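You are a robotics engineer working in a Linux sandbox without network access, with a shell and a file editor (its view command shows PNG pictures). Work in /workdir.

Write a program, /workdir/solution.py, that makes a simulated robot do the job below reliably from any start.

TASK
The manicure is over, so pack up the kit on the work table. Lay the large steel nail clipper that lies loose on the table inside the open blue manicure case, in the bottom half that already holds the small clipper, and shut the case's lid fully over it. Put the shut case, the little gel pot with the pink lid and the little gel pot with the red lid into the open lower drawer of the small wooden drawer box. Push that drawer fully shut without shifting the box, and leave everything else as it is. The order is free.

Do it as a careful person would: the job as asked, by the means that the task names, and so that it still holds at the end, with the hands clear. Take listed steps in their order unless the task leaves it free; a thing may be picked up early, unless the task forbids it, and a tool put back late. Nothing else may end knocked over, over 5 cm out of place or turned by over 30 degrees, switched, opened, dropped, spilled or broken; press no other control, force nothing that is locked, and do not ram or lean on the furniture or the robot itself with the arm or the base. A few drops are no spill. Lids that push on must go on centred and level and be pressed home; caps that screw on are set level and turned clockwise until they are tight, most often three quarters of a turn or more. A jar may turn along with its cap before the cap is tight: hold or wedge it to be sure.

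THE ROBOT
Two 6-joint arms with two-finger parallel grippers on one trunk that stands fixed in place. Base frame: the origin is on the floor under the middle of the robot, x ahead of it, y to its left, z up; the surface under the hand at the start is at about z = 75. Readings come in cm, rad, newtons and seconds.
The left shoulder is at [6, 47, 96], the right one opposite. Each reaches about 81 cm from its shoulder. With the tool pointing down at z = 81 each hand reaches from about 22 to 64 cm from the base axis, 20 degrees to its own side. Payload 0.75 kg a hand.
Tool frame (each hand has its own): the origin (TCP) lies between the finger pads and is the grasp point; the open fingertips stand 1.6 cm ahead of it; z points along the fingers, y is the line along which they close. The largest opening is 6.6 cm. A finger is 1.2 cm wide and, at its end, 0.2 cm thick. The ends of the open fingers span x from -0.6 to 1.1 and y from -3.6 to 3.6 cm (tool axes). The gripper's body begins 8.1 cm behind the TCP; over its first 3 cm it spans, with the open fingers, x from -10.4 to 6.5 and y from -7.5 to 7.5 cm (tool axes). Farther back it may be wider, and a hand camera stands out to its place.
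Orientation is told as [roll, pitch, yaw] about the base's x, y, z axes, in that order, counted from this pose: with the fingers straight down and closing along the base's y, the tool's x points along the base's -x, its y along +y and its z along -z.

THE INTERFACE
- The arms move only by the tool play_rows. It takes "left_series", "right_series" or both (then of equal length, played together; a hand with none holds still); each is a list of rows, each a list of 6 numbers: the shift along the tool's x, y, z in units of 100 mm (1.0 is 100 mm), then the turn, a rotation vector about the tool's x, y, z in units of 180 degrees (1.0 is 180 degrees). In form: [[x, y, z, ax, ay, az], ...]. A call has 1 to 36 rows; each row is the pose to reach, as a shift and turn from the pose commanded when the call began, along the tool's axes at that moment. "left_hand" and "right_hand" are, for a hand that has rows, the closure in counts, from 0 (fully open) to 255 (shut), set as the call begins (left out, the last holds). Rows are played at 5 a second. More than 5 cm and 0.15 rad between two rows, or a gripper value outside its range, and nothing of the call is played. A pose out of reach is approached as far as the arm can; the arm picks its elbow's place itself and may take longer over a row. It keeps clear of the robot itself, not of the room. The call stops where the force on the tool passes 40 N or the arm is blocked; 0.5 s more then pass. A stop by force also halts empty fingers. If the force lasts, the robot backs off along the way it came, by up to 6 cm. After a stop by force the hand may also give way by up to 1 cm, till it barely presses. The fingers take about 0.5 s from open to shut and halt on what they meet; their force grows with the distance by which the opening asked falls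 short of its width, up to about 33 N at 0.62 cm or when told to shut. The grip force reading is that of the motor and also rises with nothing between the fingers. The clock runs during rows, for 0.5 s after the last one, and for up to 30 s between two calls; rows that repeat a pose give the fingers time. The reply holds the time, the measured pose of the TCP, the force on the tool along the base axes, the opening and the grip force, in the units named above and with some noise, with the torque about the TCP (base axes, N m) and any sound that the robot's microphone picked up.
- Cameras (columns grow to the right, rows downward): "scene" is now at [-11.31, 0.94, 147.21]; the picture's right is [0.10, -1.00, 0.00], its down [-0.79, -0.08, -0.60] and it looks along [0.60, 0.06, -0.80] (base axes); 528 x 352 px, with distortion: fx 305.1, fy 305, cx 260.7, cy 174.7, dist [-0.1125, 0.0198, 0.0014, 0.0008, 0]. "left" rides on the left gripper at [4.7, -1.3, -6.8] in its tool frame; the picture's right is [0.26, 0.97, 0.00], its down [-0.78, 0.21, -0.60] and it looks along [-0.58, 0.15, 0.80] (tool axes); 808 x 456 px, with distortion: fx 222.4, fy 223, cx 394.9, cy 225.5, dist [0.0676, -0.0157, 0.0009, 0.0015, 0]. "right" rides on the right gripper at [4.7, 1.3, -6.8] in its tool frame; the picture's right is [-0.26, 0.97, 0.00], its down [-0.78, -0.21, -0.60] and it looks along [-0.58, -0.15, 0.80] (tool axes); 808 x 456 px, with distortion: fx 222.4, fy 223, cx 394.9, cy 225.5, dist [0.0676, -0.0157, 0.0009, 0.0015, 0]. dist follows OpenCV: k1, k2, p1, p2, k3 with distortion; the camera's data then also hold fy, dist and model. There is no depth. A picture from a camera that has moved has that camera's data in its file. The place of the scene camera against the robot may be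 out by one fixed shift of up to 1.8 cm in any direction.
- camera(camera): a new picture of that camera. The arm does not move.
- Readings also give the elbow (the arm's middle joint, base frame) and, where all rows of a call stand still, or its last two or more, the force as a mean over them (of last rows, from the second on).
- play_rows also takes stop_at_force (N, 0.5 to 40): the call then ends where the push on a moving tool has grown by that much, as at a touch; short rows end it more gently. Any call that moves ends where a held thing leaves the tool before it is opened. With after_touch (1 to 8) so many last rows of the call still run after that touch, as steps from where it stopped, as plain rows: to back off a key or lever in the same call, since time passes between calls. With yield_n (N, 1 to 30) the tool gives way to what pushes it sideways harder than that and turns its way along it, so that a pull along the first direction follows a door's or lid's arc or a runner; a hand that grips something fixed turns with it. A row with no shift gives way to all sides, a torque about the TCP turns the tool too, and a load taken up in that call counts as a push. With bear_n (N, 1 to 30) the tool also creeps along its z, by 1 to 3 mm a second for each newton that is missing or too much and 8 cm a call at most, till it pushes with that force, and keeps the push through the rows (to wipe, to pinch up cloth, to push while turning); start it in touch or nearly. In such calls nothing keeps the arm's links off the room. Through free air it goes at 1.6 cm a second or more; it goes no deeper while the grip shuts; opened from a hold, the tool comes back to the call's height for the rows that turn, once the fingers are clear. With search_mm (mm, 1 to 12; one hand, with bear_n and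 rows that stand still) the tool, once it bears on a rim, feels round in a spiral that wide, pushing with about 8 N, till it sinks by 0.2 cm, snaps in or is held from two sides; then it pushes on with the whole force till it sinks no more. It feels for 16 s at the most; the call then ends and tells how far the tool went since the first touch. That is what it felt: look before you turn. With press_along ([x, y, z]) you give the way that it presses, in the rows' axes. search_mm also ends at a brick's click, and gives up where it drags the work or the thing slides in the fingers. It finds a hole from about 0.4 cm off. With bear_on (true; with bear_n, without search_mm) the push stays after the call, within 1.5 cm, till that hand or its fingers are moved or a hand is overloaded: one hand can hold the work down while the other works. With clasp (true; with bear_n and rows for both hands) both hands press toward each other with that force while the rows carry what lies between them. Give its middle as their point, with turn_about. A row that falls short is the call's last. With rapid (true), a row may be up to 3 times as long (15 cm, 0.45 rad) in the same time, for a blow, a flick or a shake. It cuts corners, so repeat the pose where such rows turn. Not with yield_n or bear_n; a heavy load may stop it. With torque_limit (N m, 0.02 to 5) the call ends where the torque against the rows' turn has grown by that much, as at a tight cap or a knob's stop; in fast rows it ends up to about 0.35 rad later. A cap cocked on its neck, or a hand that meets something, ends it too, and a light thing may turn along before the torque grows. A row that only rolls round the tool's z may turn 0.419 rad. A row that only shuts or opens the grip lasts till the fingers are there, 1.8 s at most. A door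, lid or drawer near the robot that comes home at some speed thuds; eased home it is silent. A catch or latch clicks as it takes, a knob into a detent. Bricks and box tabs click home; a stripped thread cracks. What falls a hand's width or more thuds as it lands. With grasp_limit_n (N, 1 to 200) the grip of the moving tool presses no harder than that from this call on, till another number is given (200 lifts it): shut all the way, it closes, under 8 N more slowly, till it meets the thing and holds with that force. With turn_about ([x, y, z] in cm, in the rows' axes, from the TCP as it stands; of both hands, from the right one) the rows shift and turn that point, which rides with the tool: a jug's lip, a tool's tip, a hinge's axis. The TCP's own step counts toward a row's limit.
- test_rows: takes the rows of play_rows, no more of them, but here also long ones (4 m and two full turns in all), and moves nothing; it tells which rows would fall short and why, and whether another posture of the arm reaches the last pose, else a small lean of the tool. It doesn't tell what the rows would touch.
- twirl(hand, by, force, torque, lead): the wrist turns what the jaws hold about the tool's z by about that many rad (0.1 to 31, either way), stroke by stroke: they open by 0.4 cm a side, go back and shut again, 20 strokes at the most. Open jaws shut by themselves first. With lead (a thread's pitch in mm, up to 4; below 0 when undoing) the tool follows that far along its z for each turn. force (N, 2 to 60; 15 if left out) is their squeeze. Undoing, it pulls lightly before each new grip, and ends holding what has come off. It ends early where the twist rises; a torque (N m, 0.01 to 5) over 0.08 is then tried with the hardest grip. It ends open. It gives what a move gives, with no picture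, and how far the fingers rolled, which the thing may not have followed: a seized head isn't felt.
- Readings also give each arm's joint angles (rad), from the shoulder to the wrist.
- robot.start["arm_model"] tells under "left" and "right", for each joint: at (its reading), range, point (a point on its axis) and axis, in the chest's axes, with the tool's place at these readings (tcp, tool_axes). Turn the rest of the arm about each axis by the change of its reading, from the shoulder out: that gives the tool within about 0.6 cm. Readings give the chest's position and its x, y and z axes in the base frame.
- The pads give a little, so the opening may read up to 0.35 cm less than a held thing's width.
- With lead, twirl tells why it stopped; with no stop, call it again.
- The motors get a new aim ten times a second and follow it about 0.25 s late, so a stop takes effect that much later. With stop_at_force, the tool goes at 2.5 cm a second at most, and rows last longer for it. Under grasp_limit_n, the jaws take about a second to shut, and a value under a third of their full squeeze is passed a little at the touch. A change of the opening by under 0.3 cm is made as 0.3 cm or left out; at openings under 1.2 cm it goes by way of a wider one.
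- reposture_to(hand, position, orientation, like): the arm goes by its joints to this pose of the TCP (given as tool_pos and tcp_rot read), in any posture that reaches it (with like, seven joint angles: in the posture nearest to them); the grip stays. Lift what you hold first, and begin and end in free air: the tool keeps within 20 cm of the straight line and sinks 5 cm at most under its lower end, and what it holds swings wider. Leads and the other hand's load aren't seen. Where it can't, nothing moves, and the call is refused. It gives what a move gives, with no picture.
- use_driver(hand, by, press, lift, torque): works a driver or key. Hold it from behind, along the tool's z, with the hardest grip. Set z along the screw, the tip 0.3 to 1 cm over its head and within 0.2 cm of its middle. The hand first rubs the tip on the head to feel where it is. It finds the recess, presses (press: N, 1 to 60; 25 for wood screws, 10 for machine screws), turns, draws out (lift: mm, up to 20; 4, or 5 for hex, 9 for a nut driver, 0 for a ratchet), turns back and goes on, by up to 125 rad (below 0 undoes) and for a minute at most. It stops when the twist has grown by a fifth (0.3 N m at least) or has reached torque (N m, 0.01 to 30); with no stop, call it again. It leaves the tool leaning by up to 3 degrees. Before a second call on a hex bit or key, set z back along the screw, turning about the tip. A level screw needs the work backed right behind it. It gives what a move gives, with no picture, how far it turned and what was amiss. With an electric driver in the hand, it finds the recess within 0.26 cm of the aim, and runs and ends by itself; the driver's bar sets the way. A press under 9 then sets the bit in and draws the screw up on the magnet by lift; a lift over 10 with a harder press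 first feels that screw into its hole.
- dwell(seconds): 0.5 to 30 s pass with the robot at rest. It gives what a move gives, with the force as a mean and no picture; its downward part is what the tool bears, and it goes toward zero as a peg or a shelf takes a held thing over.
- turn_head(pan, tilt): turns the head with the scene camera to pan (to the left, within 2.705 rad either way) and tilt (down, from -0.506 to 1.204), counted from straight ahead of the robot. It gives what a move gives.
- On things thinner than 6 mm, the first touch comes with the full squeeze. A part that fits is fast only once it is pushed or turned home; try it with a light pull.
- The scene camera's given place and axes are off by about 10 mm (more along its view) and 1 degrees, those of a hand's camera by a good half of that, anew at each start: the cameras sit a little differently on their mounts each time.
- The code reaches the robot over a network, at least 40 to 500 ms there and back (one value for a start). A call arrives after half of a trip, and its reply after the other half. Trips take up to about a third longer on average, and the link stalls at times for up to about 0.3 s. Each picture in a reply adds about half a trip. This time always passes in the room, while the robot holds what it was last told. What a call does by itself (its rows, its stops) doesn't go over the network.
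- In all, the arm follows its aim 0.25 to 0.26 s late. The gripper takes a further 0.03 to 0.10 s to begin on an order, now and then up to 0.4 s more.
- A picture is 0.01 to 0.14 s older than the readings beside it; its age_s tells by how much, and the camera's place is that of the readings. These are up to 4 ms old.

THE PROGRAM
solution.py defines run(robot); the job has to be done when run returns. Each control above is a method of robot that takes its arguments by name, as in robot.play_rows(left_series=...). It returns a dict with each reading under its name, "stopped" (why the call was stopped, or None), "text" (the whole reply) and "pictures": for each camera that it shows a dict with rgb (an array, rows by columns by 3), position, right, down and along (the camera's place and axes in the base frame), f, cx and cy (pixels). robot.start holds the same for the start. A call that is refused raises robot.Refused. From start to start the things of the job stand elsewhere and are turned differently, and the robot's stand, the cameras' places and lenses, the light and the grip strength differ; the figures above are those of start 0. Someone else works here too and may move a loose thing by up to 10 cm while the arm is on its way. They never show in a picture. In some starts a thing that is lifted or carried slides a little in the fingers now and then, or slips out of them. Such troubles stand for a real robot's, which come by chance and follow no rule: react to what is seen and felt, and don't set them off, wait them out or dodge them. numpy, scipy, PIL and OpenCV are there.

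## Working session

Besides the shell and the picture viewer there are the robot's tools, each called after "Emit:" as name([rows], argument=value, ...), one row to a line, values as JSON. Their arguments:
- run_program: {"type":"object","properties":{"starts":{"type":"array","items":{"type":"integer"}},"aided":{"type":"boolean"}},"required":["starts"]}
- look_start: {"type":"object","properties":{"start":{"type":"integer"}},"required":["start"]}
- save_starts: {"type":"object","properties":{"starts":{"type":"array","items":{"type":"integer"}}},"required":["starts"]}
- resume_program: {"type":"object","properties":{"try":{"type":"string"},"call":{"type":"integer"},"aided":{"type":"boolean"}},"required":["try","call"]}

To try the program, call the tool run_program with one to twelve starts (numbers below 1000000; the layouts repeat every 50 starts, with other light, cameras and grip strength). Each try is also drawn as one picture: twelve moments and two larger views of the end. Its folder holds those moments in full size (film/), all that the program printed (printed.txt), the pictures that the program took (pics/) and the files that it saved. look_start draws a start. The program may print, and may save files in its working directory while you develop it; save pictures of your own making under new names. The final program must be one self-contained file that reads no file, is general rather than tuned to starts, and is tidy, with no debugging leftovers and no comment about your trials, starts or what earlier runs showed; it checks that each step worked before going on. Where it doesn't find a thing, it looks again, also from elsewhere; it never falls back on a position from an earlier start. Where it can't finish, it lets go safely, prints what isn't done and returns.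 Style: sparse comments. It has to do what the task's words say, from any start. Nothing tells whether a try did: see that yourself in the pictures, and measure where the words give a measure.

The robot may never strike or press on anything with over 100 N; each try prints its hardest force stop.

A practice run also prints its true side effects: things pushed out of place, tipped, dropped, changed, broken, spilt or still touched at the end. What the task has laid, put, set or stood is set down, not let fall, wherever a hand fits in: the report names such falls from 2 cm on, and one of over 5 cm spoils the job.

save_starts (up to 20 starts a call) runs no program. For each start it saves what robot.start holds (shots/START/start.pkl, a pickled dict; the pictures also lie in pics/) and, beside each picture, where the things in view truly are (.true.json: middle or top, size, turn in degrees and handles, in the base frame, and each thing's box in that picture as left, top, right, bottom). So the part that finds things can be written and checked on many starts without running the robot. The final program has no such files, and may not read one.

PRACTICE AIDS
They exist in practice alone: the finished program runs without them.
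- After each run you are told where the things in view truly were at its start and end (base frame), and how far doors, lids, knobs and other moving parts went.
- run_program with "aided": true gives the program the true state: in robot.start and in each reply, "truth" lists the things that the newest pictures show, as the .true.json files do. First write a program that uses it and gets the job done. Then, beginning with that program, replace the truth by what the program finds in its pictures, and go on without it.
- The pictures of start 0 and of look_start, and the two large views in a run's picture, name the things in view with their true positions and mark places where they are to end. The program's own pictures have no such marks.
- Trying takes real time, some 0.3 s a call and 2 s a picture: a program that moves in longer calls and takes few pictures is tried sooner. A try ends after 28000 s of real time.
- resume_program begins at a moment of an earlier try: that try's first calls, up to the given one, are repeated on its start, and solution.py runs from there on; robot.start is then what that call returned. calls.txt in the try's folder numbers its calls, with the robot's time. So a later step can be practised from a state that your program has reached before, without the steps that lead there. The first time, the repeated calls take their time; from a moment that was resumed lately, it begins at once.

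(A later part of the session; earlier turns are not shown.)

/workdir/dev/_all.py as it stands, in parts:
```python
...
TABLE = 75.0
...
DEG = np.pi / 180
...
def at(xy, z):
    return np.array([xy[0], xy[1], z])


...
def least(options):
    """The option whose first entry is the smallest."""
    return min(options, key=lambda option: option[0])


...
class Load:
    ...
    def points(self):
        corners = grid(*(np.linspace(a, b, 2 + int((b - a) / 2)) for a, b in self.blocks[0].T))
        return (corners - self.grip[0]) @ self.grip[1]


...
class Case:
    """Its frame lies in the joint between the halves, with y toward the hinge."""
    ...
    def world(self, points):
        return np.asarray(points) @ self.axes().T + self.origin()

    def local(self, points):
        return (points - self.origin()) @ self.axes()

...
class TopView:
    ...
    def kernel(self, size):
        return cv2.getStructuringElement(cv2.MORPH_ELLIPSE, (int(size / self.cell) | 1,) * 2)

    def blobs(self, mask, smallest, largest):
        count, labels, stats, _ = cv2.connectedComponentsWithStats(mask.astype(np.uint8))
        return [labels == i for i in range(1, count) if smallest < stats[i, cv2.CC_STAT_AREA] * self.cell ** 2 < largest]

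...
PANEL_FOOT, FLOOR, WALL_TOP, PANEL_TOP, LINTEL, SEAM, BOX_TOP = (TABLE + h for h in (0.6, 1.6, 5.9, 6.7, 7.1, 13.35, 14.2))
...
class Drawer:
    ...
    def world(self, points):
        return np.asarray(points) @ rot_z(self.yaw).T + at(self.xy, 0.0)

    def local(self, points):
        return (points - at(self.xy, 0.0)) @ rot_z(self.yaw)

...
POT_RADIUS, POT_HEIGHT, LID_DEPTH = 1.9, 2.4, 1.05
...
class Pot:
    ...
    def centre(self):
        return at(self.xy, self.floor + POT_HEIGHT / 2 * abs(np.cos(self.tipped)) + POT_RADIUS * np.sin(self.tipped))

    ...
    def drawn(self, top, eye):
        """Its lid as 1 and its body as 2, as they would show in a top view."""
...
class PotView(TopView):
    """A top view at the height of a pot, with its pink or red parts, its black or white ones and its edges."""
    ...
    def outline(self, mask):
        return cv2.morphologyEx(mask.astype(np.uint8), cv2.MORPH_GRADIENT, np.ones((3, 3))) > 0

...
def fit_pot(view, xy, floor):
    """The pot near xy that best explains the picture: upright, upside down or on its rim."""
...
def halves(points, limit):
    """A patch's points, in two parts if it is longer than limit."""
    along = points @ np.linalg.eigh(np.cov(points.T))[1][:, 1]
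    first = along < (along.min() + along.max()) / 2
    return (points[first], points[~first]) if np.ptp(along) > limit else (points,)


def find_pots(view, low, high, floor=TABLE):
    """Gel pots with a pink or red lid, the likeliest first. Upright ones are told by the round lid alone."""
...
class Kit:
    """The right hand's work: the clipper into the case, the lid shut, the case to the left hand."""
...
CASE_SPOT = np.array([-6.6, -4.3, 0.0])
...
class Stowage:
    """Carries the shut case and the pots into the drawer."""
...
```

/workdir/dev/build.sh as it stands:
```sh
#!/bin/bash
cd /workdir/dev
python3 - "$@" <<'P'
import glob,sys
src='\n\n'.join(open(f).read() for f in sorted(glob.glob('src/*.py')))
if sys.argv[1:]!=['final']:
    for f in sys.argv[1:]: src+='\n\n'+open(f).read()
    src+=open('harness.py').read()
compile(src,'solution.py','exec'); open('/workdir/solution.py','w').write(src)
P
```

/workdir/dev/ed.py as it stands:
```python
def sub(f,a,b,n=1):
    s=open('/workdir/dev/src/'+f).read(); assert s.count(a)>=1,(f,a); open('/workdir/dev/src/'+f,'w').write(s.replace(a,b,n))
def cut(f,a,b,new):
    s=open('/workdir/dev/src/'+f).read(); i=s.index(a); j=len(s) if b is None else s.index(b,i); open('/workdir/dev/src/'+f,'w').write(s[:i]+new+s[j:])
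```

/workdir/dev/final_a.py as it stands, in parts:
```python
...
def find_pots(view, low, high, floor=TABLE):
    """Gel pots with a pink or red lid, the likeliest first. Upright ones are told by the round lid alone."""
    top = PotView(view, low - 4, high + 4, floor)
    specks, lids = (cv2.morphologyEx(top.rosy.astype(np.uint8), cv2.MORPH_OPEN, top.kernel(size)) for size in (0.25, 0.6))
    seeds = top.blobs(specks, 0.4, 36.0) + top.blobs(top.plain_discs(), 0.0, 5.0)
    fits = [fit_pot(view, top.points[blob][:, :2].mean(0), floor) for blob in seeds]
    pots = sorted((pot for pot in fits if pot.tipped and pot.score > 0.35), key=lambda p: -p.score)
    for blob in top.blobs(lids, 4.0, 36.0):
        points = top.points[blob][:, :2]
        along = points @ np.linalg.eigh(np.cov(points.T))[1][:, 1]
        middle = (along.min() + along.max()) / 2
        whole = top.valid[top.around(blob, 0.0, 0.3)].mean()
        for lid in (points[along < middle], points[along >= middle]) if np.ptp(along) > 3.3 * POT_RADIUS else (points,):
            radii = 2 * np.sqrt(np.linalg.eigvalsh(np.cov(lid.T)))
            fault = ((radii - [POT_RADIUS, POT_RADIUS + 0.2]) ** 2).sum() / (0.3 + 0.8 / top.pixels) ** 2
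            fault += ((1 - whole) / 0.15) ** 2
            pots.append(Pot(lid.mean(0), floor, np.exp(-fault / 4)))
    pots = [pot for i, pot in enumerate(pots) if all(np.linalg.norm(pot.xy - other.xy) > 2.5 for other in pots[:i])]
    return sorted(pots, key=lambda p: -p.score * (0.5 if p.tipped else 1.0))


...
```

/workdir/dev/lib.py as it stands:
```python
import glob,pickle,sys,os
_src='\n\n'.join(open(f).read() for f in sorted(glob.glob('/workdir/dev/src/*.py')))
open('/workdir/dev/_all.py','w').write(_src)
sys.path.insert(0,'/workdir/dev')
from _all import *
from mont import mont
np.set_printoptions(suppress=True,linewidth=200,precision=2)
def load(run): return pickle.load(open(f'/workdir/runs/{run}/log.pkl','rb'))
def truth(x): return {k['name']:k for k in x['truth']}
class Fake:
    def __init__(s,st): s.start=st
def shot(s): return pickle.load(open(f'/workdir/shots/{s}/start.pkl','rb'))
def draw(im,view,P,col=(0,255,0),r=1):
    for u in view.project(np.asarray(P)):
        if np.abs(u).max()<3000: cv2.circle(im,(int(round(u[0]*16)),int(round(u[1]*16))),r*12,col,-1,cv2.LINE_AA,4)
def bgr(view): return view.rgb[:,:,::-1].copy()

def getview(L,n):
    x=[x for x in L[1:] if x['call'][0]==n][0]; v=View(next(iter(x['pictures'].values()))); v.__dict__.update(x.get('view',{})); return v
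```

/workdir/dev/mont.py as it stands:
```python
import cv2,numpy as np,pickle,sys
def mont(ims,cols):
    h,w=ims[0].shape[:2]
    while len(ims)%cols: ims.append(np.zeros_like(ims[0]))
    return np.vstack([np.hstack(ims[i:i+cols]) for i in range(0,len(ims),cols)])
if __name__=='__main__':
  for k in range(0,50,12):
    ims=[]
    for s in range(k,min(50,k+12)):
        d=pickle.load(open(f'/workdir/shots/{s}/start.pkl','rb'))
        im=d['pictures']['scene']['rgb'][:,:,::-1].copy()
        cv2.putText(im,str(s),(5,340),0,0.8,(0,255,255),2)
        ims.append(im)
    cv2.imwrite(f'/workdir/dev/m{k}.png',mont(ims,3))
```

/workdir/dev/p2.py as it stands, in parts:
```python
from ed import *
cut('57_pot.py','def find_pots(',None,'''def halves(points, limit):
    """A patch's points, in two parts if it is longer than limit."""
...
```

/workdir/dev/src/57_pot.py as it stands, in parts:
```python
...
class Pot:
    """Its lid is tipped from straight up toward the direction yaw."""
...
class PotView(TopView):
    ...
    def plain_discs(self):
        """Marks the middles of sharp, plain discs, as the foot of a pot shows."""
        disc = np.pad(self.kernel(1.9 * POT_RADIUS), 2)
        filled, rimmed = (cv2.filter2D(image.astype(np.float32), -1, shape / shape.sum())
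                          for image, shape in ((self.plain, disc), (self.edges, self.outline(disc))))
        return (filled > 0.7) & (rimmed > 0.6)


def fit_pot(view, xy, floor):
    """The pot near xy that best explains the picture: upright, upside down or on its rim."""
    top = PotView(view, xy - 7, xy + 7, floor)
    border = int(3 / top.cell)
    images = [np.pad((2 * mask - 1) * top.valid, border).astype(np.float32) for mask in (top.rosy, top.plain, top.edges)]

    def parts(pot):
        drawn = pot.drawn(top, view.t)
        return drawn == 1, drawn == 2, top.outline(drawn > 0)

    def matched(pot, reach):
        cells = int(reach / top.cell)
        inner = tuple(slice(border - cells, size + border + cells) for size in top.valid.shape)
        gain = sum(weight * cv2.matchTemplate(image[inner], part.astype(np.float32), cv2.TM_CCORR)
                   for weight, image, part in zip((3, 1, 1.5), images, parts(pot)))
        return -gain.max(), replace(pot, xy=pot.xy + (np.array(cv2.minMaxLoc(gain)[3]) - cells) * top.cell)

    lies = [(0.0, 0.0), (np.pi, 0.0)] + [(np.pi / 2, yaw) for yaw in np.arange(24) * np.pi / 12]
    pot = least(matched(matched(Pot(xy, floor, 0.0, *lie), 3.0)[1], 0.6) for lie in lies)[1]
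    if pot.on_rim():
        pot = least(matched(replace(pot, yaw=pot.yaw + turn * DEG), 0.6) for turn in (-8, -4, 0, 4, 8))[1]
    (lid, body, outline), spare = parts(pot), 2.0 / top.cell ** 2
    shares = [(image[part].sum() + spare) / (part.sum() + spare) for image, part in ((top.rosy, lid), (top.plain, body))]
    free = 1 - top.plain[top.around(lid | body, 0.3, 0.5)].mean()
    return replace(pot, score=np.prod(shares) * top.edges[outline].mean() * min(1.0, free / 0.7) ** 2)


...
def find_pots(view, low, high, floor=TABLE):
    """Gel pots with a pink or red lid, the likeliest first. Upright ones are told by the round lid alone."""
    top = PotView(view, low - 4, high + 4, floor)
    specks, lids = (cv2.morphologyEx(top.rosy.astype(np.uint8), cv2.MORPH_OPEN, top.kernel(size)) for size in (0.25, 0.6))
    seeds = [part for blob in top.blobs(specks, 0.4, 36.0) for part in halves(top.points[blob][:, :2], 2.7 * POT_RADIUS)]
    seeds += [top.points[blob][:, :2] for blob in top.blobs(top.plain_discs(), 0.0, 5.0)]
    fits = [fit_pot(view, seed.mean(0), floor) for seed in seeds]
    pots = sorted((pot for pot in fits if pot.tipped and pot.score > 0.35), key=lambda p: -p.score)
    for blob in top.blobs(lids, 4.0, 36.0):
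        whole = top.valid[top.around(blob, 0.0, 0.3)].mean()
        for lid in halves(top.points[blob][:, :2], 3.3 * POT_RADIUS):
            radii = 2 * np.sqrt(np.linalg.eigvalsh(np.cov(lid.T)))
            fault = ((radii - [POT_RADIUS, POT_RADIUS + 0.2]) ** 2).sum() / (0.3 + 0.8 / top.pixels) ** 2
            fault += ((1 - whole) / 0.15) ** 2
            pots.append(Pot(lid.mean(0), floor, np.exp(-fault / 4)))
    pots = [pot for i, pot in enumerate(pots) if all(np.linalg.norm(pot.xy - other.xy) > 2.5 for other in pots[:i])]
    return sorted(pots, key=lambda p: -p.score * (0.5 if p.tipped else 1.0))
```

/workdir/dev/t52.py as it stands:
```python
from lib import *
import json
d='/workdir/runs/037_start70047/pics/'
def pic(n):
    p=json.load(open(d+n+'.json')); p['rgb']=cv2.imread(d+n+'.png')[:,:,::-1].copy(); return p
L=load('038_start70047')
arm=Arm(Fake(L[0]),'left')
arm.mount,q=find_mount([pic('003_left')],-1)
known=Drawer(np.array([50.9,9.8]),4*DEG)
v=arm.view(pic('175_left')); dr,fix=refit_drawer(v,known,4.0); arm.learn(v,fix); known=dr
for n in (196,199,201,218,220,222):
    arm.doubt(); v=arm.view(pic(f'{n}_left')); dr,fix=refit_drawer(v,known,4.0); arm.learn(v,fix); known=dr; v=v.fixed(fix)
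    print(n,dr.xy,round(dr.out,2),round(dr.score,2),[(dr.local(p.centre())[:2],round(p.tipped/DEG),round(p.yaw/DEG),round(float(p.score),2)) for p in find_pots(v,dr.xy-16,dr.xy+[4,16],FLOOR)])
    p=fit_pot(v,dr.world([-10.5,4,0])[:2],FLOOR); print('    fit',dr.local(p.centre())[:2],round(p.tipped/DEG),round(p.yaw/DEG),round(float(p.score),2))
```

```bash
cd /workdir/dev; cat >> t52.py <<'E'
    low,high=dr.xy-16,dr.xy+[4,16]
    top = PotView(v, low - 4, high + 4, FLOOR); specks=cv2.morphologyEx(top.rosy.astype(np.uint8), cv2.MORPH_OPEN, top.kernel(.25))
    for blob in top.blobs(specks,.4,36):
        for part in halves(top.points[blob][:,:2],2.7*POT_RADIUS):
            p=fit_pot(v,part.mean(0),FLOOR); print('      seed',dr.local(at(part.mean(0),0))[:2],round(len(part)*top.cell**2,1),'->',dr.local(p.centre())[:2],round(p.tipped/DEG),round(float(p.score),2))
E
python3 t52.py | grep -v "  fit"
```

```text
196 [50.6  9.8] 14.71 0.68 [(array([-5.92,  5.22]), 0, 0, 0.99), (array([-10.65,   5.03]), 90, 4, 0.89)]
      seed [-9.22  5.01] 4.4 -> [-5.91  5.21] 0 0.65
      seed [-5.92  5.21] 12.5 -> [-5.92  5.21] 0 0.65
199 [50.59  9.98] 14.72 0.62 [(array([-5.91,  5.13]), 0, 0, 0.7), (array([-9.55,  4.93]), 0, 0, 0.09)]
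      seed [-9.56  4.94] 4.6 -> [-6.01  5.18] 0 0.67
      seed [-5.91  5.13] 11.7 -> [-5.98  5.22] 0 0.66
201 [50.97  9.53] 14.61 0.64 [(array([-5.99,  5.22]), 0, 0, 0.96), (array([-9.96,  4.91]), 0, 0, 0.07)]
      seed [-9.96  4.92] 4.5 -> [-6.41  5.17] 0 0.41
      seed [-5.99  5.22] 11.8 -> [-6.08  5.15] 0 0.7
218 [50.49  9.7 ] 14.61 0.68 [(array([-5.88,  5.22]), 0, 0, 0.99), (array([-10.62,   4.98]), 90, 0, 0.81)]
      seed [-9.38  5.01] 4.6 -> [-5.91  5.18] 0 0.83
      seed [-5.88  5.22] 12.2 -> [-5.97  5.15] 0 0.84
220 [50.27  9.87] 14.64 0.64 [(array([-5.89,  5.23]), 0, 0, 0.99), (array([-10.62,   4.91]), 90, 0, 0.86)]
      seed [-9.14  5.01] 4.7 -> [-5.83  5.22] 0 0.67
      seed [-5.89  5.23] 12.8 -> [-5.89  5.15] 0 0.69
222 [50.68  9.81] 14.65 0.72 [(array([-5.87,  5.19]), 0, 0, 0.98), (array([-9.38,  4.95]), 0, 0, 0.09)]
      seed [-9.39  4.95] 4.6 -> [-6.    5.13] 0 0.83
      seed [-5.88  5.18] 12.2 -> [-5.96  5.19] 0 0.82
```

```bash
cd /workdir/dev; cat > p3.py <<'E'
from ed import *
sub('57_pot.py','''    seeds = [part for blob in top.blobs(specks, 0.4, 36.0) for part in halves(top.points[blob][:, :2], 2.7 * POT_RADIUS)]
    seeds += [top.points[blob][:, :2] for blob in top.blobs(top.plain_discs(), 0.0, 5.0)]
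    fits = [fit_pot(view, seed.mean(0), floor) for seed in seeds]
''','''    seeds = top.blobs(specks, 0.4, 36.0) + top.blobs(top.plain_discs(), 0.0, 5.0)
    fits = [fit_pot(view, top.points[blob][:, :2].mean(0), floor) for blob in seeds]
''')
sub('57_pot.py','''    lies = [(0.0, 0.0), (np.pi, 0.0)] + [(np.pi / 2, yaw) for yaw in np.arange(24) * np.pi / 12]
    pot = least(matched(matched(Pot(xy, floor, 0.0, *lie), 3.0)[1], 0.6) for lie in lies)[1]
''','''    lies = [(0.0, 0.0, 2.0), (np.pi, 0.0, 3.0)] + [(np.pi / 2, yaw, 3.0) for yaw in np.arange(24) * np.pi / 12]
    pot = least(matched(matched(Pot(xy, floor, 0.0, tipped, yaw), reach)[1], 0.6) for tipped, yaw, reach in lies)[1]
''')
E
python3 p3.py; python3 t52.py | grep -v "  fit"; grep -l "find_pots" t*.py
```

```text
196 [50.6  9.8] 14.71 0.68 [(array([-5.92,  5.22]), 0, 0, 0.99), (array([-10.65,   5.03]), 90, 4, 0.89)]
      seed [-9.22  5.01] 4.4 -> [-5.39  5.57] 90 0.16
      seed [-5.92  5.21] 12.5 -> [-5.92  5.21] 0 0.65
199 [50.59  9.98] 14.72 0.62 [(array([-5.91,  5.13]), 0, 0, 0.7), (array([-9.55,  4.93]), 0, 0, 0.09)]
      seed [-9.56  4.94] 4.6 -> [-5.56  5.7 ] 90 0.13
      seed [-5.91  5.13] 11.7 -> [-5.98  5.22] 0 0.66
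201 [50.97  9.53] 14.61 0.64 [(array([-5.99,  5.22]), 0, 0, 0.96), (array([-10.76,   4.99]), 90, 0, 0.86)]
      seed [-9.96  4.92] 4.5 -> [-10.76   4.99] 90 0.86
      seed [-5.99  5.22] 11.8 -> [-6.08  5.15] 0 0.7
218 [50.49  9.7 ] 14.61 0.68 [(array([-5.88,  5.22]), 0, 0, 0.99), (array([-10.62,   4.98]), 90, 0, 0.81)]
      seed [-9.38  5.01] 4.6 -> [-5.55  5.63] 90 0.16
      seed [-5.88  5.22] 12.2 -> [-5.97  5.15] 0 0.84
220 [50.27  9.87] 14.64 0.64 [(array([-5.89,  5.23]), 0, 0, 0.99), (array([-10.62,   4.91]), 90, 0, 0.86)]
      seed [-9.14  5.01] 4.7 -> [-5.41  5.51] 90 0.15
      seed [-5.89  5.23] 12.8 -> [-5.89  5.15] 0 0.69
222 [50.68  9.81] 14.65 0.72 [(array([-5.87,  5.19]), 0, 0, 0.98), (array([-9.38,  4.95]), 0, 0, 0.09)]
      seed [-9.39  4.95] 4.6 -> [-5.48  5.49] 90 0.17
      seed [-5.88  5.18] 12.2 -> [-5.96  5.19] 0 0.82
t12.py
t26.py
t31.py
t42.py
t52.py
```

```bash
cd /workdir/dev; cat t42.py; cat t31.py | head -40; cat > p4.py <<'E'
from ed import *
sub('57_pot.py','''    lies = [(0.0, 0.0, 2.0), (np.pi, 0.0, 3.0)] + [(np.pi / 2, yaw, 3.0) for yaw in np.arange(24) * np.pi / 12]
    pot = least(matched(matched(Pot(xy, floor, 0.0, tipped, yaw), reach)[1], 0.6) for tipped, yaw, reach in lies)[1]
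''','''    lies = [(0.0, 0.0), (np.pi, 0.0)] + [(np.pi / 2, yaw) for yaw in np.arange(24) * np.pi / 12]
    pot = least(matched(matched(Pot(xy, floor, 0.0, *lie), 3.0)[1], 0.6) for lie in lies)[1]
''')
sub('57_pot.py','''        cells = int(reach / top.cell)
''','''        cells, shapes = int(reach / top.cell), parts(pot)
''')
sub('57_pot.py','''zip((3, 1, 1.5), images, parts(pot)))
''','''zip((3, 1, 1.5), images, shapes))
        over_xy = (shapes[0] | shapes[1])[tuple(slice(n // 2 + cells, n // 2 - cells - 1, -1) for n in top.valid.shape)]
        gain[~over_xy] -= 1e4
''')
sub('57_pot.py','"""The pot near xy that','"""The pot that shows at xy and')
E
python3 p4.py; python3 t52.py | grep -v "  fit\|seed"
```

```text
# all pot detections in logged views against the truth
from lib import *
import time
tot=0
for run in sys.argv[1:]:
  for d in sorted(glob.glob(f'/workdir/runs/{run}*')):
    L=pickle.load(open(d+'/log.pkl','rb')); T={}; T.update(truth(L[0])); D=np.array(T['inside of the drawer box lower drawer'].get('top',T['inside of the drawer box lower drawer'].get('centre')))[:2]
    dr=Drawer(D+[7.2,0]); room=Room(); room.drawer=dr; res=[]
    for x in L[1:]:
        T.update(truth(x) if 'truth' in x else {})
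        if x['call'][1]!='camera' or 'right' in x['pictures']: continue
        v=getview(L,x['call'][0])
        if v.load is not None or T['drawer box lower drawer']['now']<13: continue
        P={k:T[k+' gel pot'] for k in ('pink','red') if k+' gel pot' in T}
        c=v.on_level(v.c,TABLE)[:2] if v.tool is None else (v.tcp+v.tool[:,2]*(TABLE-v.tcp[2])/v.tool[2,2])[:2]
        lo,hi=(TABLE_LOW,TABLE_HIGH) if v.tool is None else (np.maximum(c-16,TABLE_LOW),c+16)
        found=[p for p in find_pots(v,lo,hi) if not dr.holds(p.xy) and room.is_open_ground(p.xy)]
        if v.tool is not None and dr.holds(c): found+=[p for p in find_pots(v,dr.xy-16,dr.xy+[4,16],FLOOR) if dr.holds(p.xy)]
        for p in found:
            if p.score<.2: continue
            tot+=1
            k=min(P,key=lambda k:np.linalg.norm(p.xy-P[k]['centre'][:2])); e=np.linalg.norm(p.xy-P[k]['centre'][:2])
            if p.tipped or P[k]['tilt']>20: res.append(f"{x['call'][0]}{'s' if v.tool is None else ''}:{p.tipped/DEG:.0f}/{P[k]['tilt']:.0f} s{p.score:.2f} e{e:.1f}"+(f' at{np.round(p.xy)}' if e>3 else ''))
    print(d[-12:],'; '.join(res))
print(tot)
from lib import *
import sys,re
for d in sorted(glob.glob('/workdir/runs/01[5-7]*')):
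    run=d.split('/')[-1]
    L=load(run); first=None
    for x in L:
        if 'truth' in x:
            t=truth(x)
            if first is None and 'large nail clipper' in t: first=np.array(t['large nail clipper']['centre'][:2])
    if first is None: continue
    T=truth(L[0])
    dr=np.array(T['inside of the drawer box lower drawer']['top'][:2])+[7.2,0]
    sc=[x['call'][0] for x in L[1:] if 'scene' in x.get('pictures',{})]
    v=getview(L,sc[0]); D=find_drawers(v,TABLE_LOW,TABLE_HIGH)[0]
    cs=[c for c in find_clippers(v,TABLE_LOW,TABLE_HIGH) if np.linalg.norm(c.xy-first)<7]
    ps=find_pots(v,TABLE_LOW,TABLE_HIGH); pt=np.array(T['red gel pot']['centre'][:2])
    ps=sorted(ps,key=lambda p:np.linalg.norm(p.xy-pt))
    print(run,'drawer err',D.xy-dr,'yaw %.1f'%(D.yaw/DEG),'clip err',cs[0].xy-first if cs else None,'after',cs[0].xy-first-(D.xy-dr) if cs else None,'pot',ps[0].xy-pt,ps[0].xy-pt-(D.xy-dr))
196 [50.6  9.8] 14.71 0.68 [(array([-5.92,  5.22]), 0, 0, 0.99), (array([-10.65,   5.03]), 90, 4, 0.89)]
199 [50.59  9.98] 14.72 0.62 [(array([-5.91,  5.13]), 0, 0, 0.7), (array([-10.69,   4.96]), 90, 0, 0.63)]
201 [50.97  9.53] 14.61 0.64 [(array([-5.99,  5.22]), 0, 0, 0.96), (array([-10.76,   4.99]), 90, 0, 0.86)]
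218 [50.49  9.7 ] 14.61 0.68 [(array([-5.88,  5.22]), 0, 0, 0.99), (array([-10.62,   4.98]), 90, 0, 0.81)]
220 [50.27  9.87] 14.64 0.64 [(array([-5.89,  5.23]), 0, 0, 0.99), (array([-10.62,   4.91]), 90, 0, 0.86)]
222 [50.68  9.81] 14.65 0.72 [(array([-5.87,  5.19]), 0, 0, 0.98), (array([-10.67,   4.98]), 90, 0, 0.74)]
```

```bash
cd /workdir/dev; sed 's/^from lib import \*/from lib import *\nimport final_a; find_pots=final_a.find_pots/' t42.py > t42old.py; grep -c "def on_level" _all.py; sed -i 's/c=v.on_level(v.c,TABLE)\[:2\] if v.tool is None/c=np.zeros(2) if v.tool is None/' t42.py t42old.py; (python3 t42old.py 022 023 024 025 026 027 029 032 > o_old.txt 2>&1 &  sleep 2; python3 t42.py 022 023 024 025 026 027 029 032 > o_new.txt 2>&1; wait); cut -c1-420 o_old.txt; echo; diff o_old.txt o_new.txt | grep '^>' | cut -c1-420
```

```text
0
/022_start28 5s:90/90 s0.72 e0.8; 8s:0/90 s0.75 e0.4; 9s:0/90 s0.75 e0.5; 11:90/90 s0.72 e0.7; 14:90/90 s0.73 e0.4; 16:90/90 s0.72 e0.2; 18:90/90 s0.73 e0.6
s/023_start0 
s/023_start1 191:180/180 s0.49 e0.7; 195:180/180 s0.48 e0.7; 216:90/90 s0.76 e0.8
s/023_start2 191:180/180 s0.66 e1.7; 208:180/180 s0.57 e1.4; 229s:180/180 s0.39 e3.9 at[29. 35.]; 233:180/180 s0.90 e0.5; 241s:180/180 s0.38 e4.0 at[29. 35.]
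/023_start48 
s/024_start2 5s:180/180 s0.77 e1.2; 8s:180/180 s0.37 e4.0 at[29. 35.]; 9s:180/180 s0.37 e4.0 at[29. 35.]; 18:180/180 s0.59 e1.5; 39s:180/180 s0.39 e4.0 at[29. 35.]; 41:180/180 s0.84 e0.4; 43:180/180 s0.84 e0.3; 62:90/90 s0.81 e0.2; 64:90/90 s0.88 e0.1
s/025_start1 11:180/180 s0.46 e1.3; 14:180/180 s0.49 e1.2; 35:90/90 s0.90 e0.8; 39:90/90 s0.57 e1.1
Traceback (most recent call last):
  File "/workdir/dev/t42old.py", line 8, in <module>
    L=pickle.load(open(d+'/log.pkl','rb')); T={}; T.update(truth(L[0])); D=np.array(T['inside of the drawer box lower drawer'].get('top',T['inside of the drawer box lower drawer'].get('centre')))[:2]
                                                                                    ~^^^^^^^^^^^^^^^^^^^^^^^^^^^^^^^^^^^^^^^^^
KeyError: 'inside of the drawer box lower drawer'

> s/025_start1 11:180/180 s0.46 e1.3; 14:180/180 s0.49 e1.2; 35:90/90 s0.90 e0.7; 39:90/90 s0.57 e1.1
>   File "/workdir/dev/t42.py", line 7, in <module>
```

```bash
cd /workdir/dev; for f in t42.py t42old.py; do sed -i "s/T={}; T.update(truth(L\[0\])); D=/T={k:v for x in L[::-1] if 'truth' in x for k,v in truth(x).items()}; D=/" $f; done; (python3 t42old.py 026 027 029 032 > o_old.txt 2>&1 &  sleep 2; python3 t42.py 026 027 029 032 > o_new.txt 2>&1; wait); cut -c1-420 o_old.txt; echo; diff o_old.txt o_new.txt | grep '^>' | cut -c1-420; cat > x9.py <<'E'
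def _skip_kit(self):
    d = self.room.drawer
    self.room.case = Case(d.world(CASE_SPOT)[:2], d.yaw, 0.0, 0.0, FLOOR)
    return True
Kit.advance = _skip_kit
Stowage.advance_case = lambda self: True
E
./build.sh x9.py
```

```text
s/026_start1 11:180/180 s0.48 e1.4; 14:180/180 s0.50 e1.1; 18:180/180 s0.47 e0.6; 21:180/180 s0.90 e0.1; 90:180/180 s0.50 e0.5; 94:180/180 s0.49 e0.5
s/027_start1 11:180/180 s0.48 e1.4; 14:180/180 s0.49 e0.9; 18:180/180 s0.49 e0.8; 21:180/180 s0.88 e0.1
029_start110 
029_start117 6s:90/0 s0.40 e71.7 at[ 50. -32.]; 7s:90/0 s0.40 e71.7 at[ 50. -32.]; 36s:90/0 s0.38 e71.6 at[ 50. -32.]; 155:90/0 s0.41 e1.0; 176s:90/0 s0.38 e52.4 at[ 50. -32.]
029_start143 
029_start145 6s:90/0 s0.41 e72.8 at[ 68. -33.]; 7s:90/0 s0.39 e72.8 at[ 68. -33.]; 38s:90/0 s0.41 e72.8 at[ 68. -33.]; 42s:90/0 s0.40 e73.0 at[ 68. -33.]; 137s:90/0 s0.40 e72.8 at[ 68. -33.]; 155s:90/0 s0.41 e72.8 at[ 68. -33.]
029_start146 6s:90/0 s0.39 e71.9 at[ 48. -33.]; 7s:90/0 s0.37 e71.9 at[ 48. -33.]; 14s:90/0 s0.39 e71.9 at[ 48. -33.]; 27s:90/0 s0.38 e72.0 at[ 49. -33.]
029_start147 
32_start1001 
032_start103 6s:90/0 s0.43 e70.0 at[ 60. -36.]; 7s:90/0 s0.42 e70.1 at[ 60. -36.]; 14s:90/0 s0.43 e70.1 at[ 60. -36.]
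032_start131 
032_start215 
185

> s/026_start1 11:180/180 s0.48 e1.4; 14:180/180 s0.50 e1.1; 18:180/180 s0.47 e0.6; 21:180/180 s0.90 e0.1; 86:180/180 s0.44 e0.7; 90:180/180 s0.50 e0.5; 94:180/180 s0.49 e0.5
> 186
```

```bash
cd /workdir/dev; grep -n -A8 "^155 camera" ../runs/029_start117/out.txt | cut -c1-200; grep -n -B6 "^155 camera" ../runs/029_start117/out.txt | cut -c1-200
```

```text
304:155 camera left
305-  = sight_pot L[3.19 0.18 0.24] Pot([32.09 36.77] tip 0 yaw 0 s 0.94)
306-156 play l 4 314.6 [32.13, 36.29, 79.91] [   3  -12 -151] F [-9  4  5] op 6.0
307-157 play l 1 315.7 [31.38, 36.29, 79.72] [   3  -13 -151] F [ 3 -1  4] op 6.0
308-158 play l 1 316.8 [31.74, 36.44, 79.76] [   2  -13 -151] F [-11   1   5] op 6.0
309-159 play l 5 318.7 [31.74, 36.45, 77.21] [   2  -13 -151] F [ 5 -1  7] op 6.0
310-160 play l 4 320.6 [31.71, 36.45, 77.16] [   2  -13 -150] F [-1  2  8] op 3.64
311-      T pink gel pot [32.2, 36.7, 76.1] -91.0 1
312-161 play l 8 323.0 [31.79, 36.84, 85.7] [   2  -13 -150] F [  0   0 -10] op 3.64
298-  = fit_shut_case (Case([39.01 10.47] yaw -179.3 lid 0 fl 76.6 s 0.89), [ 0.01 -0.   -0.31])
299-  = pots_inside L[3.19 0.18 0.24] ()
300-152 play l 13 304.7 [28.53, 30.59, 87.29] [ -4   0 -36] F [11 -9 -2] op 6.6
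301-153 camera left
302-  = sight_pot L[3.19 0.18 0.24] Pot([31.4  37.34] tip 0 yaw 0 s 0.98)
303-154 play l 27 312.2 [30.79, 36.92, 81.87] [   2  -14 -151] F [ 4 -2  8] op 6.6
304:155 camera left
```

Emit:
resume_program(try="037_start70047", call=207, aided=true)

```text
start 70047: the program ran to its end; ended at 792 s after 211 calls; force stops 0; side effects: pink gel tipped; picture: runs/041_start70047/film.png
truly, at the start (base frame, cm): large nail clipper middle [29.3, -32.6, 75.1], turned -58.0 degrees; manicure case middle [51.5, -21.6, 75.7], turned 28.0 degrees; blue manicure case lid middle [49.5, -17.9, 79.1], turned to 92.3 degrees (shut 0.0, open 180.0); inside of the drawer box lower drawer top [44.8, 10.0, 76.6], turned -90.0 degrees; pink gel pot middle [37.0, 32.0, 76.0], turned -90.0 degrees; red gel pot middle [27.0, 30.0, 76.0], turned -90.0 degrees; drawer box lower drawer middle [44.5, 10.0, 77.8], slid to 14.0 (shut 0.0, open 14.5); red gel pot lid middle [27.0, 30.0, 76.9], turned -90.0 degrees; drawer box upper drawer middle [58.5, 10.0, 84.4], slid to 0.0 (shut 0.0, open 14.5); blue set large nail clipper lever middle [29.6, -33.1, 75.4], turned to -0.0 degrees (shut 0.0, open 174.0); pink gel pot lid middle [37.0, 32.0, 76.9], turned -90.0 degrees; blue set large nail clipper jaw middle [29.6, -33.0, 75.3], turned to -0.0 degrees (shut 0.0, open 2.0); blue set large clipper elastic middle [50.8, -23.5, 75.6], slid to -0.0 (shut 0.0, open 0.6); small drawer box middle [61.0, 10.0, 82.1], turned -90.0 degrees; lid middle [54.5, 32.5, 79.8], turned -70.0 degrees; silver ring middle [47.1, 33.1, 75.2], turned -90.0 degrees
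truly, at the end (base frame, cm): blue manicure case lid middle [44.2, 5.9, 78.4], turned to 1.0 degrees (shut 0.0, open 180.0); inside of the drawer box lower drawer top [44.0, 9.8, 76.6], turned -89.0 degrees; pink gel pot middle [32.5, 14.6, 76.3], turned 101.0 degrees; red gel pot middle [46.1, 15.2, 77.6], turned 153.0 degrees; drawer box lower drawer middle [43.7, 9.8, 77.8], slid to 14.46 (shut 0.0, open 14.5); gold ring middle [46.0, 35.7, 75.2], turned -90.0 degrees; gel brush middle [47.3, -50.0, 75.4], turned -86.0 degrees; lid middle [54.5, 32.5, 79.8], turned -70.0 degrees; soak bowl middle [52.5, 46.5, 78.4], turned -90.0 degrees; dial middle [56.0, -50.0, 79.8], turned to 0.0 degrees (shut 0.0, open 355.0); pink gel pot lid middle [32.5, 14.6, 75.5], turned 101.0 degrees; blue gel pot lid middle [56.5, -39.9, 76.9], turned -76.0 degrees; body butter jar middle [54.5, 32.5, 77.5], turned -70.0 degrees; kitchen timer middle [56.0, -50.0, 76.7], turned -90.0 degrees; blue gel pot middle [56.5, -39.9, 76.0], turned -76.0 degrees; red gel pot lid middle [46.1, 15.2, 78.5], turned 153.0 degrees
truly, parts that move: blue manicure case lid turns from 0 (shut) to 180 (open) degrees: 92.3 at the start, 1 to 92.3 on the way, 1 at the end; drawer box lower drawer slides from 0 (shut) to 145 (open) mm: 140 at the start, 139.8 to 145 on the way, 144.6 at the end; drawer box upper drawer slides from 0 (shut) to 145 (open) mm: 0 at the start, 0 to 0 on the way, 0 at the end; blue set large nail clipper lever turns from 0 (shut) to 174 (open) degrees: -0 at the start, -0 to -0 on the way, -0 at the end; blue set large nail clipper jaw turns from 0 (shut) to 2 (open) degrees: -0 at the start, -0 to -0 on the way, -0 at the end; blue set large clipper elastic slides from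 0 (shut) to 6 (open) mm: -0 at the start, -0 to -0 on the way, -0 at the end; dial turns from 0 (shut) to 355 (open) degrees: 0 at the start, 0 to 0 on the way, 0 at the end; night light switch turns from -10 (shut) to 10 (open) degrees: -10 at the start, -10 to -10 on the way, -10 at the end
Trying again: the left arm was stopped: stopped in row 15 (left hand): the held thing left the tool; the commanded pose is now the measured one.
Trying again: the pot is not where it was.
Trying again: the pot is not where it was.
Trying again: the pot is not where it was.
Trying again: the pot is not where it was.
Trying again: the pot is not where it was.
Trying again: the pot is not where it was.
Trying again: the pot is not where it was.
Trying again: the pot is not where it was.
Trying again: the pot is not where it was.
Trying again: the pot is not where it was.
Trying again: the pot is not where it was.
Not done: putting the pots into the drawer, shutting the drawer (too many attempts have failed).
```

```bash
cd /workdir/dev; grep -v "fit_drawer\|fit_shut" ../runs/041_start70047/out.txt | sed -n 1,135p | cut -c1-210
```

```text
      T manicure case [44.2, 5.9, 77.1] 1.0 0
      T icure case lid [44.2, 5.9, 78.4] 1.0
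      T pink gel pot [28.6, 14.4, 76.9] 82.0 90
      T x lower drawer [43.7, 9.8, 77.8] 14.5
1 turn r 0 375.9 [30.42, -42.04, 100.1] [-1 -2  0] F [0 1 0] op 6.59
2 repo l 0 377.6 [28.68, 37.85, 98.12] [0 1 0] F [10 -6  2] op 6.59
3 camera left
      T red gel pot [45.2, 14.9, 77.6] 123.0 0
  = find_mount (([ 4.07 -0.62 -6.72], R[-143.1   -0.8 -105.5]), 1.00)
4 repo r 0 378.8 [30.45, -41.99, 98.72] [0 0 0] F [-1  1  6] op 6.59
5 camera right
  = find_mount (([ 4.42  1.07 -6.36], R[-143.1   -0.   -75.5]), 1.00)
6 camera scene
  = table_edge 21.00
7 camera scene
8 play l 32 387.2 [40.44, 10.14, 93.92] [  0  -1 180] F [-14  17  -4] op 6.59
9 camera left
10 play l 32 397.3 [28.29, 38.24, 98.28] [-1 -3  0] F [10 -6  3] op 6.59
>> advance_pots .
11 play l 13 400.6 [38.57, 8.89, 93.7] [ -3 -16   6] F [-10  14  -3] op 6.59
12 camera left
  = pots_inside L[0.46 2.87 0.42] (Pot([43.85 14.24] tip 0 yaw 0 s 0.98))
13 play l 14 405.3 [28.23, 14.52, 86.74] [ -1  -3 -56] F [  9 -13  -1] op 6.59
14 camera left
  = sight_pot L[0.46 2.87 0.42] Pot([27.9  13.74] tip 90 yaw 180 s 0.77)
>> right_pot . Pot([27.9  13.74] tip 90 yaw 180 s 0.77)
  = plan_righting (3.14, 0.00, R[   0.  -50. -150.], Pot([28.98 28.56] tip 40 yaw -150 s 0.00))
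15 play l 25 412.5 [26.83, 13.65, 81.95] [  2   1 180] F [ 2 -2  7] op 6.59
16 camera left
  = sight_pot L[0.46 2.87 0.42] Pot([28.46 13.63] tip 90 yaw 176 s 0.75)
17 play l 3 414.3 [27.27, 13.75, 79.54] [  3   2 176] F [-1 -2  6] op 5.99
18 play l 5 415.9 [27.21, 13.82, 76.91] [  3   1 176] F [ 2 -3  5] op 5.99
19 play l 4 417.5 [27.17, 13.82, 76.86] [  3   1 176] F [-1  5  6] op 3.42
      T pink gel pot [28.7, 14.5, 76.9] 81.0 90
20 play l 5 419.1 [27.31, 13.71, 80.02] [  2   1 176] F [  0   2 -10] op 3.42
      T pink gel pot [28.8, 14.4, 80.0] 81.0 90
21 play l 12 422.2 [28.83, 28.39, 80.7] [   4  -49 -153] F [ 2 -2  3] op 3.42
      T pink gel pot [29.6, 29.0, 80.4] 86.0 40
>> lower . L[0.46 2.87 0.42] ([27.8  27.88 76.98], R[   0.  -50. -150.]) 2.50
22 play l 1 423.0 [28.61, 28.38, 80.59] [   4  -49 -153] F [ 4 -1  5] op 3.42
      T pink gel pot [29.4, 29.0, 80.3] 86.0 39
23 play l 3 424.2 [28.51, 28.32, 78.95] [   4  -50 -153] F [-7  1  6] op 3.42
      T pink gel pot [29.3, 28.9, 78.7] 86.0 39
24 play l 2 425.2 [28.41, 28.41, 78.44] [   4  -49 -153] F [-7  2  5] op 3.42
      T pink gel pot [29.2, 29.0, 78.1] 85.0 39
25 play l 1 426.0 [28.4, 28.28, 78.14] [   4  -50 -153] F [-10   4   6] op 3.42
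      T pink gel pot [29.2, 28.9, 77.9] 86.0 39
26 play l 1 426.9 [28.35, 28.44, 77.74] [   4  -50 -153] F [-9  3  6] op 3.42
      T pink gel pot [29.2, 29.0, 77.4] 85.0 39
27 play l 1 427.7 [28.44, 28.32, 77.49] [   4  -50 -153] F [-5  2  6] op 3.42
      T pink gel pot [29.2, 28.9, 77.2] 86.0 39
28 play l 1 428.5 [28.46, 28.3, 77.26] [   4  -50 -153] F [-9  3 12] op 3.42
      T pink gel pot [29.3, 28.8, 77.0] 86.0 39
29 play l 2 429.5 [28.49, 28.28, 77.25] [   5  -50 -153] F [-11   6  21] op 3.42
  = touch_down L[0.46 2.87 0.42] -0.69
30 play l 4 430.9 [28.51, 28.28, 76.67] [   4  -50 -153] F [-9  2  7] op 4.7
      T pink gel pot [28.6, 28.8, 76.0] 82.0 0
31 play l 3 432.1 [28.67, 28.25, 78.79] [   5  -50 -154] F [ 11  -3 -10] op 4.7
32 play l 7 434.1 [28.63, 28.41, 85.32] [   5  -49 -154] F [ 4 -3 -9] op 4.7
>> advance_pots .
33 play l 36 442.1 [35.8, 11.58, 92.12] [ -2 -22 -18] F [-6 12 -1] op 6.59
34 play l 6 443.9 [37.65, 8.49, 93.29] [ -2 -16   7] F [-10  16  -4] op 6.59
35 camera left
  = pots_inside L[0.53 3.18 0.47] (Pot([43.76 14.35] tip 0 yaw 0 s 1.00))
36 play l 18 449.1 [29.39, 28.16, 87.4] [ -1  -4 -39] F [ 9 -9 -2] op 6.59
37 camera left
  = sight_pot L[0.53 3.18 0.47] Pot([27.99 28.2 ] tip 0 yaw 0 s 0.97)
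38 play l 28 456.1 [27.44, 28.29, 82.12] [  2  -8 180] F [ 2 -2  6] op 6.59
39 camera left
  = sight_pot L[0.53 3.18 0.47] Pot([28.82 28.31] tip 0 yaw 0 s 0.98)
40 play l 5 458.1 [28.31, 28.29, 79.43] [  2  -8 179] F [-10   6   5] op 6.01
41 play l 5 459.7 [28.38, 28.31, 77.07] [  2  -8 179] F [ 0 -2  5] op 6.01
42 play l 4 461.4 [28.45, 28.31, 77.02] [  2  -8 180] F [0 0 5] op 3.67
      T pink gel pot [28.6, 28.9, 76.0] 82.0 0
43 play l 8 463.6 [28.55, 28.17, 85.84] [   3   -8 -180] F [  0   1 -11] op 3.67
      T pink gel pot [28.8, 28.7, 84.8] 82.0 0
44 play l 16 467.5 [36.21, 12.1, 85.76] [  2  -8 180] F [ 3 -4  1] op 0.0 stopped in row 15 (left hand): the held thing left the tool; the commanded pose is now the measured one
      T pink gel pot [32.5, 14.6, 76.3] 101.0 180
      T x lower drawer [43.7, 9.8, 77.8] 14.49
!! advance_pots Stopped('the left arm was stopped: stopped in row 15 (left hand): the held thing left the tool; the commanded pose is now the measured one')
>> let_go .
>> advance_pots .
45 play l 36 475.4 [37.94, 8.57, 94.42] [ -4 -17   7] F [-9 14 -3] op 6.59
46 camera left
47 play l 4 477.8 [35.03, 6.39, 93.99] [ -3 -16   6] F [-8 16 -3] op 6.59
48 camera left
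49 play l 28 485.2 [42.53, 10.62, 93.81] [   3   -2 -134] F [-8  7  0] op 6.59
50 camera left
  = pots_inside L[0.95 2.73 0.39] (Pot([43.93 14.34] tip 0 yaw 0 s 1.00))
51 play l 13 489.6 [43.52, 14.28, 83.8] [   3   22 -179] F [ 3 -4  6] op 6.59
52 camera left
  = sight_pot L[0.95 2.73 0.39] Pot([45.16 14.09] tip 0 yaw 0 s 0.97)
53 play l 3 491.5 [44.44, 14.22, 80.88] [   3   21 -179] F [-10   9   4] op 4.9
54 play l 5 493.1 [44.63, 14.06, 78.45] [   3   21 -179] F [-10  10   7] op 4.89
55 play l 4 494.7 [44.71, 13.86, 78.44] [   3   22 -179] F [-9 10  3] op 3.65
      T red gel pot [45.2, 14.6, 77.6] 123.0 0
56 play l 7 496.7 [44.76, 13.65, 85.71] [   3   21 -179] F [ 0  1 -9] op 3.65
      T red gel pot [45.2, 14.3, 84.8] 123.0 1
57 play l 8 499.0 [42.43, 14.28, 85.65] [   3   20 -149] F [-10  14   1] op 3.65
      T red gel pot [43.0, 15.1, 85.0] 153.0 0
58 camera left
>> lower . L[0.95 2.73 0.39] ([46.31 14.96 77.47], R[   0.   20. -150.]) 7.00
59 play l 5 500.8 [45.41, 14.44, 85.36] [   3   20 -149] F [-13  13   0] op 3.65
      T red gel pot [45.9, 15.2, 84.7] 153.0 0
60 play l 8 503.1 [45.58, 14.41, 79.62] [   3   20 -149] F [ 2 -4  4] op 3.65
      T red gel pot [46.1, 15.2, 79.0] 153.0 0
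61 play l 2 504.1 [45.59, 14.46, 79.27] [   3   20 -149] F [ 2 -2  5] op 3.65
      T red gel pot [46.1, 15.2, 78.6] 153.0 0
62 play l 2 505.1 [45.55, 14.42, 78.82] [   3   20 -149] F [ 3 -3  5] op 3.65
      T red gel pot [46.1, 15.2, 78.2] 154.0 0
63 play l 2 506.1 [45.47, 14.5, 78.39] [   3   20 -149] F [-1  2  4] op 3.65
      T red gel pot [46.0, 15.3, 77.8] 154.0 0
64 play l 2 507.1 [45.56, 14.42, 78.3] [   3   20 -149] F [ 1 -3  6] op 3.64
      T red gel pot [46.1, 15.2, 77.7] 153.0 1
  = touch_down L[0.95 2.73 0.39] -0.12
65 play l 4 508.8 [45.58, 14.42, 78.25] [   3   20 -149] F [ 3 -5  8] op 4.7
      T red gel pot [46.1, 15.2, 77.6] 153.0 0
      T x lower drawer [43.7, 9.8, 77.8] 14.47
66 play l 3 510.0 [45.63, 14.39, 79.7] [   3   20 -149] F [-2  2 -8] op 4.75
      T x lower drawer [43.7, 9.8, 77.8] 14.46
67 play l 7 512.0 [45.69, 14.31, 86.35] [   4   20 -149] F [ 2  0 -9] op 4.75
>> advance_pots .
68 play l 29 518.5 [39.33, 9.09, 94.3] [ -3 -16   6] F [  9 -10  -3] op 6.59
69 camera left
70 play l 4 521.2 [36.35, 7.15, 93.82] [ -3 -15   6] F [-6 11 -1] op 6.59
71 camera left
72 play l 4 523.2 [40.15, 11.6, 94.03] [ -3 -16   1] F [ 11 -15   1] op 6.59
73 camera left
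  = pots_inside L[1.87 2.67 0.31] (Pot([45.09 14.65] tip 0 yaw 0 s 1.00))
74 play l 12 527.6 [36.69, 11.74, 87.35] [ -2  -3 -49] F [-6  9  1] op 6.59
75 camera left
  = sight_pot L[1.87 2.67 0.31] Pot([31.84 13.92] tip 180 yaw 0 s 0.58)
>> right_pot . Pot([31.84 13.92] tip 180 yaw 0 s 0.58)
  = plan_righting (0.52, 0.87, R[   0.   25. -120.], Pot([36.   29.55] tip 105 yaw 60 s 0.00))
76 play l 26 535.1 [31.75, 14.29, 82.17] [ -3 -49  32] F [-3 11  6] op 6.59
```

```bash
cd /workdir/dev; grep -v "fit_drawer\|fit_shut" ../runs/041_start70047/out.txt | sed -n 135,175p | cut -c1-210; cat > t53.py <<'E'
from lib import *
L=load(sys.argv[1]); ims=[]
for n in map(int,sys.argv[2:]):
    v=getview(L,n); xy=np.array([31.84,13.92])
    print(n,[(p.xy,round(p.tipped/DEG),round(float(p.score),2)) for p in find_pots(v,xy-2,xy+2)])
    p=fit_pot(v,xy,TABLE); print('   fit',p.xy,round(p.tipped/DEG),round(float(p.score),2))
    top=PotView(v,xy-7,xy+7,TABLE); t=np.clip(top.rgb[...,::-1]*1.3,0,255).astype(np.uint8).copy()
    m=np.dstack([top.plain*255,top.edges*255,top.rosy*255]).astype(np.uint8)
    d=p.drawn(top,v.t); t[top.outline(d>0)]=(0,255,0)
    ims.append(np.hstack([bgr(v),cv2.resize(t,(456,456)),cv2.resize(m,(456,456))]))
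cv2.imwrite('a.png',np.vstack(ims))
E
python3 t53.py 041_start70047 75 77
```

```text
76 play l 26 535.1 [31.75, 14.29, 82.17] [ -3 -49  32] F [-3 11  6] op 6.59
77 camera left
  = sight_pot L[1.87 2.67 0.31] None
!! right_pot Trouble('the pot is not where it was')
!! advance_pots Trouble('the pot is not where it was')
>> let_go .
78 play l 4 537.2 [31.76, 14.24, 82.18] [ -3 -49  32] F [-3  9  5] op 6.59
79 play l 3 538.4 [31.86, 14.24, 83.62] [ -4 -49  33] F [ 3 -7 -9] op 6.59
80 play l 7 540.5 [31.8, 14.33, 90.26] [ -4 -50  33] F [ 1  3 -9] op 6.59
>> advance_pots .
81 play l 13 543.7 [38.45, 8.49, 93.94] [ -3 -15   5] F [-11  14  -3] op 6.59
82 camera left
83 play l 4 546.1 [35.78, 6.41, 93.82] [ -3 -15   6] F [-7 15 -3] op 6.59
84 camera left
85 play l 4 548.4 [39.44, 10.83, 93.97] [ -4 -16   1] F [ 11 -15   1] op 6.59
86 camera left
  = pots_inside L[1.94 2.69 0.35] (Pot([45.1  14.78] tip 0 yaw 0 s 1.00))
87 play l 13 552.9 [32.13, 13.59, 87.23] [ -2  -2 -52] F [ 3 -2  4] op 6.59
88 camera left
  = sight_pot L[1.94 2.69 0.35] Pot([32.06 14.28] tip 180 yaw 0 s 0.77)
>> right_pot . Pot([32.06 14.28] tip 180 yaw 0 s 0.77)
  = plan_righting (0.52, 0.87, R[   0.   25. -120.], Pot([35.98 29.63] tip 105 yaw 60 s 0.00))
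89 play l 26 560.0 [31.96, 14.39, 82.2] [ -5 -49  34] F [0 1 5] op 6.59
90 camera left
  = sight_pot L[1.94 2.69 0.35] None
!! right_pot Trouble('the pot is not where it was')
!! advance_pots Trouble('the pot is not where it was')
>> let_go .
91 play l 4 561.8 [31.96, 14.4, 82.17] [ -5 -49  34] F [-1  1  5] op 6.59
92 play l 3 563.0 [32.09, 14.18, 83.76] [ -5 -49  34] F [ 1  2 -8] op 6.59
93 play l 5 564.7 [32.03, 14.29, 90.25] [ -5 -49  34] F [ 0  2 -8] op 6.59
>> advance_pots .
94 play l 13 567.9 [38.6, 8.72, 94.22] [ -4 -15   6] F [-11  14  -3] op 6.59
95 camera left
96 play l 4 570.5 [35.8, 6.46, 93.93] [ -3 -15   5] F [-6 10 -1] op 6.59
97 camera left
98 play l 4 572.9 [39.4, 11.12, 93.87] [ -4 -15   1] F [ 11 -15   1] op 6.59
99 camera left
  = pots_inside L[1.87 2.67 0.34] (Pot([45.18 14.77] tip 0 yaw 0 s 1.00))
100 play l 13 577.5 [32.24, 14.02, 87.18] [ -2  -2 -51] F [ 3 -3  4] op 6.59
101 camera left
75 [(array([31.83, 13.91]), 180, 0.58)]
   fit [31.84 13.92] 180 0.59
77 []
   fit [30.8  12.88] 180 0.19
```

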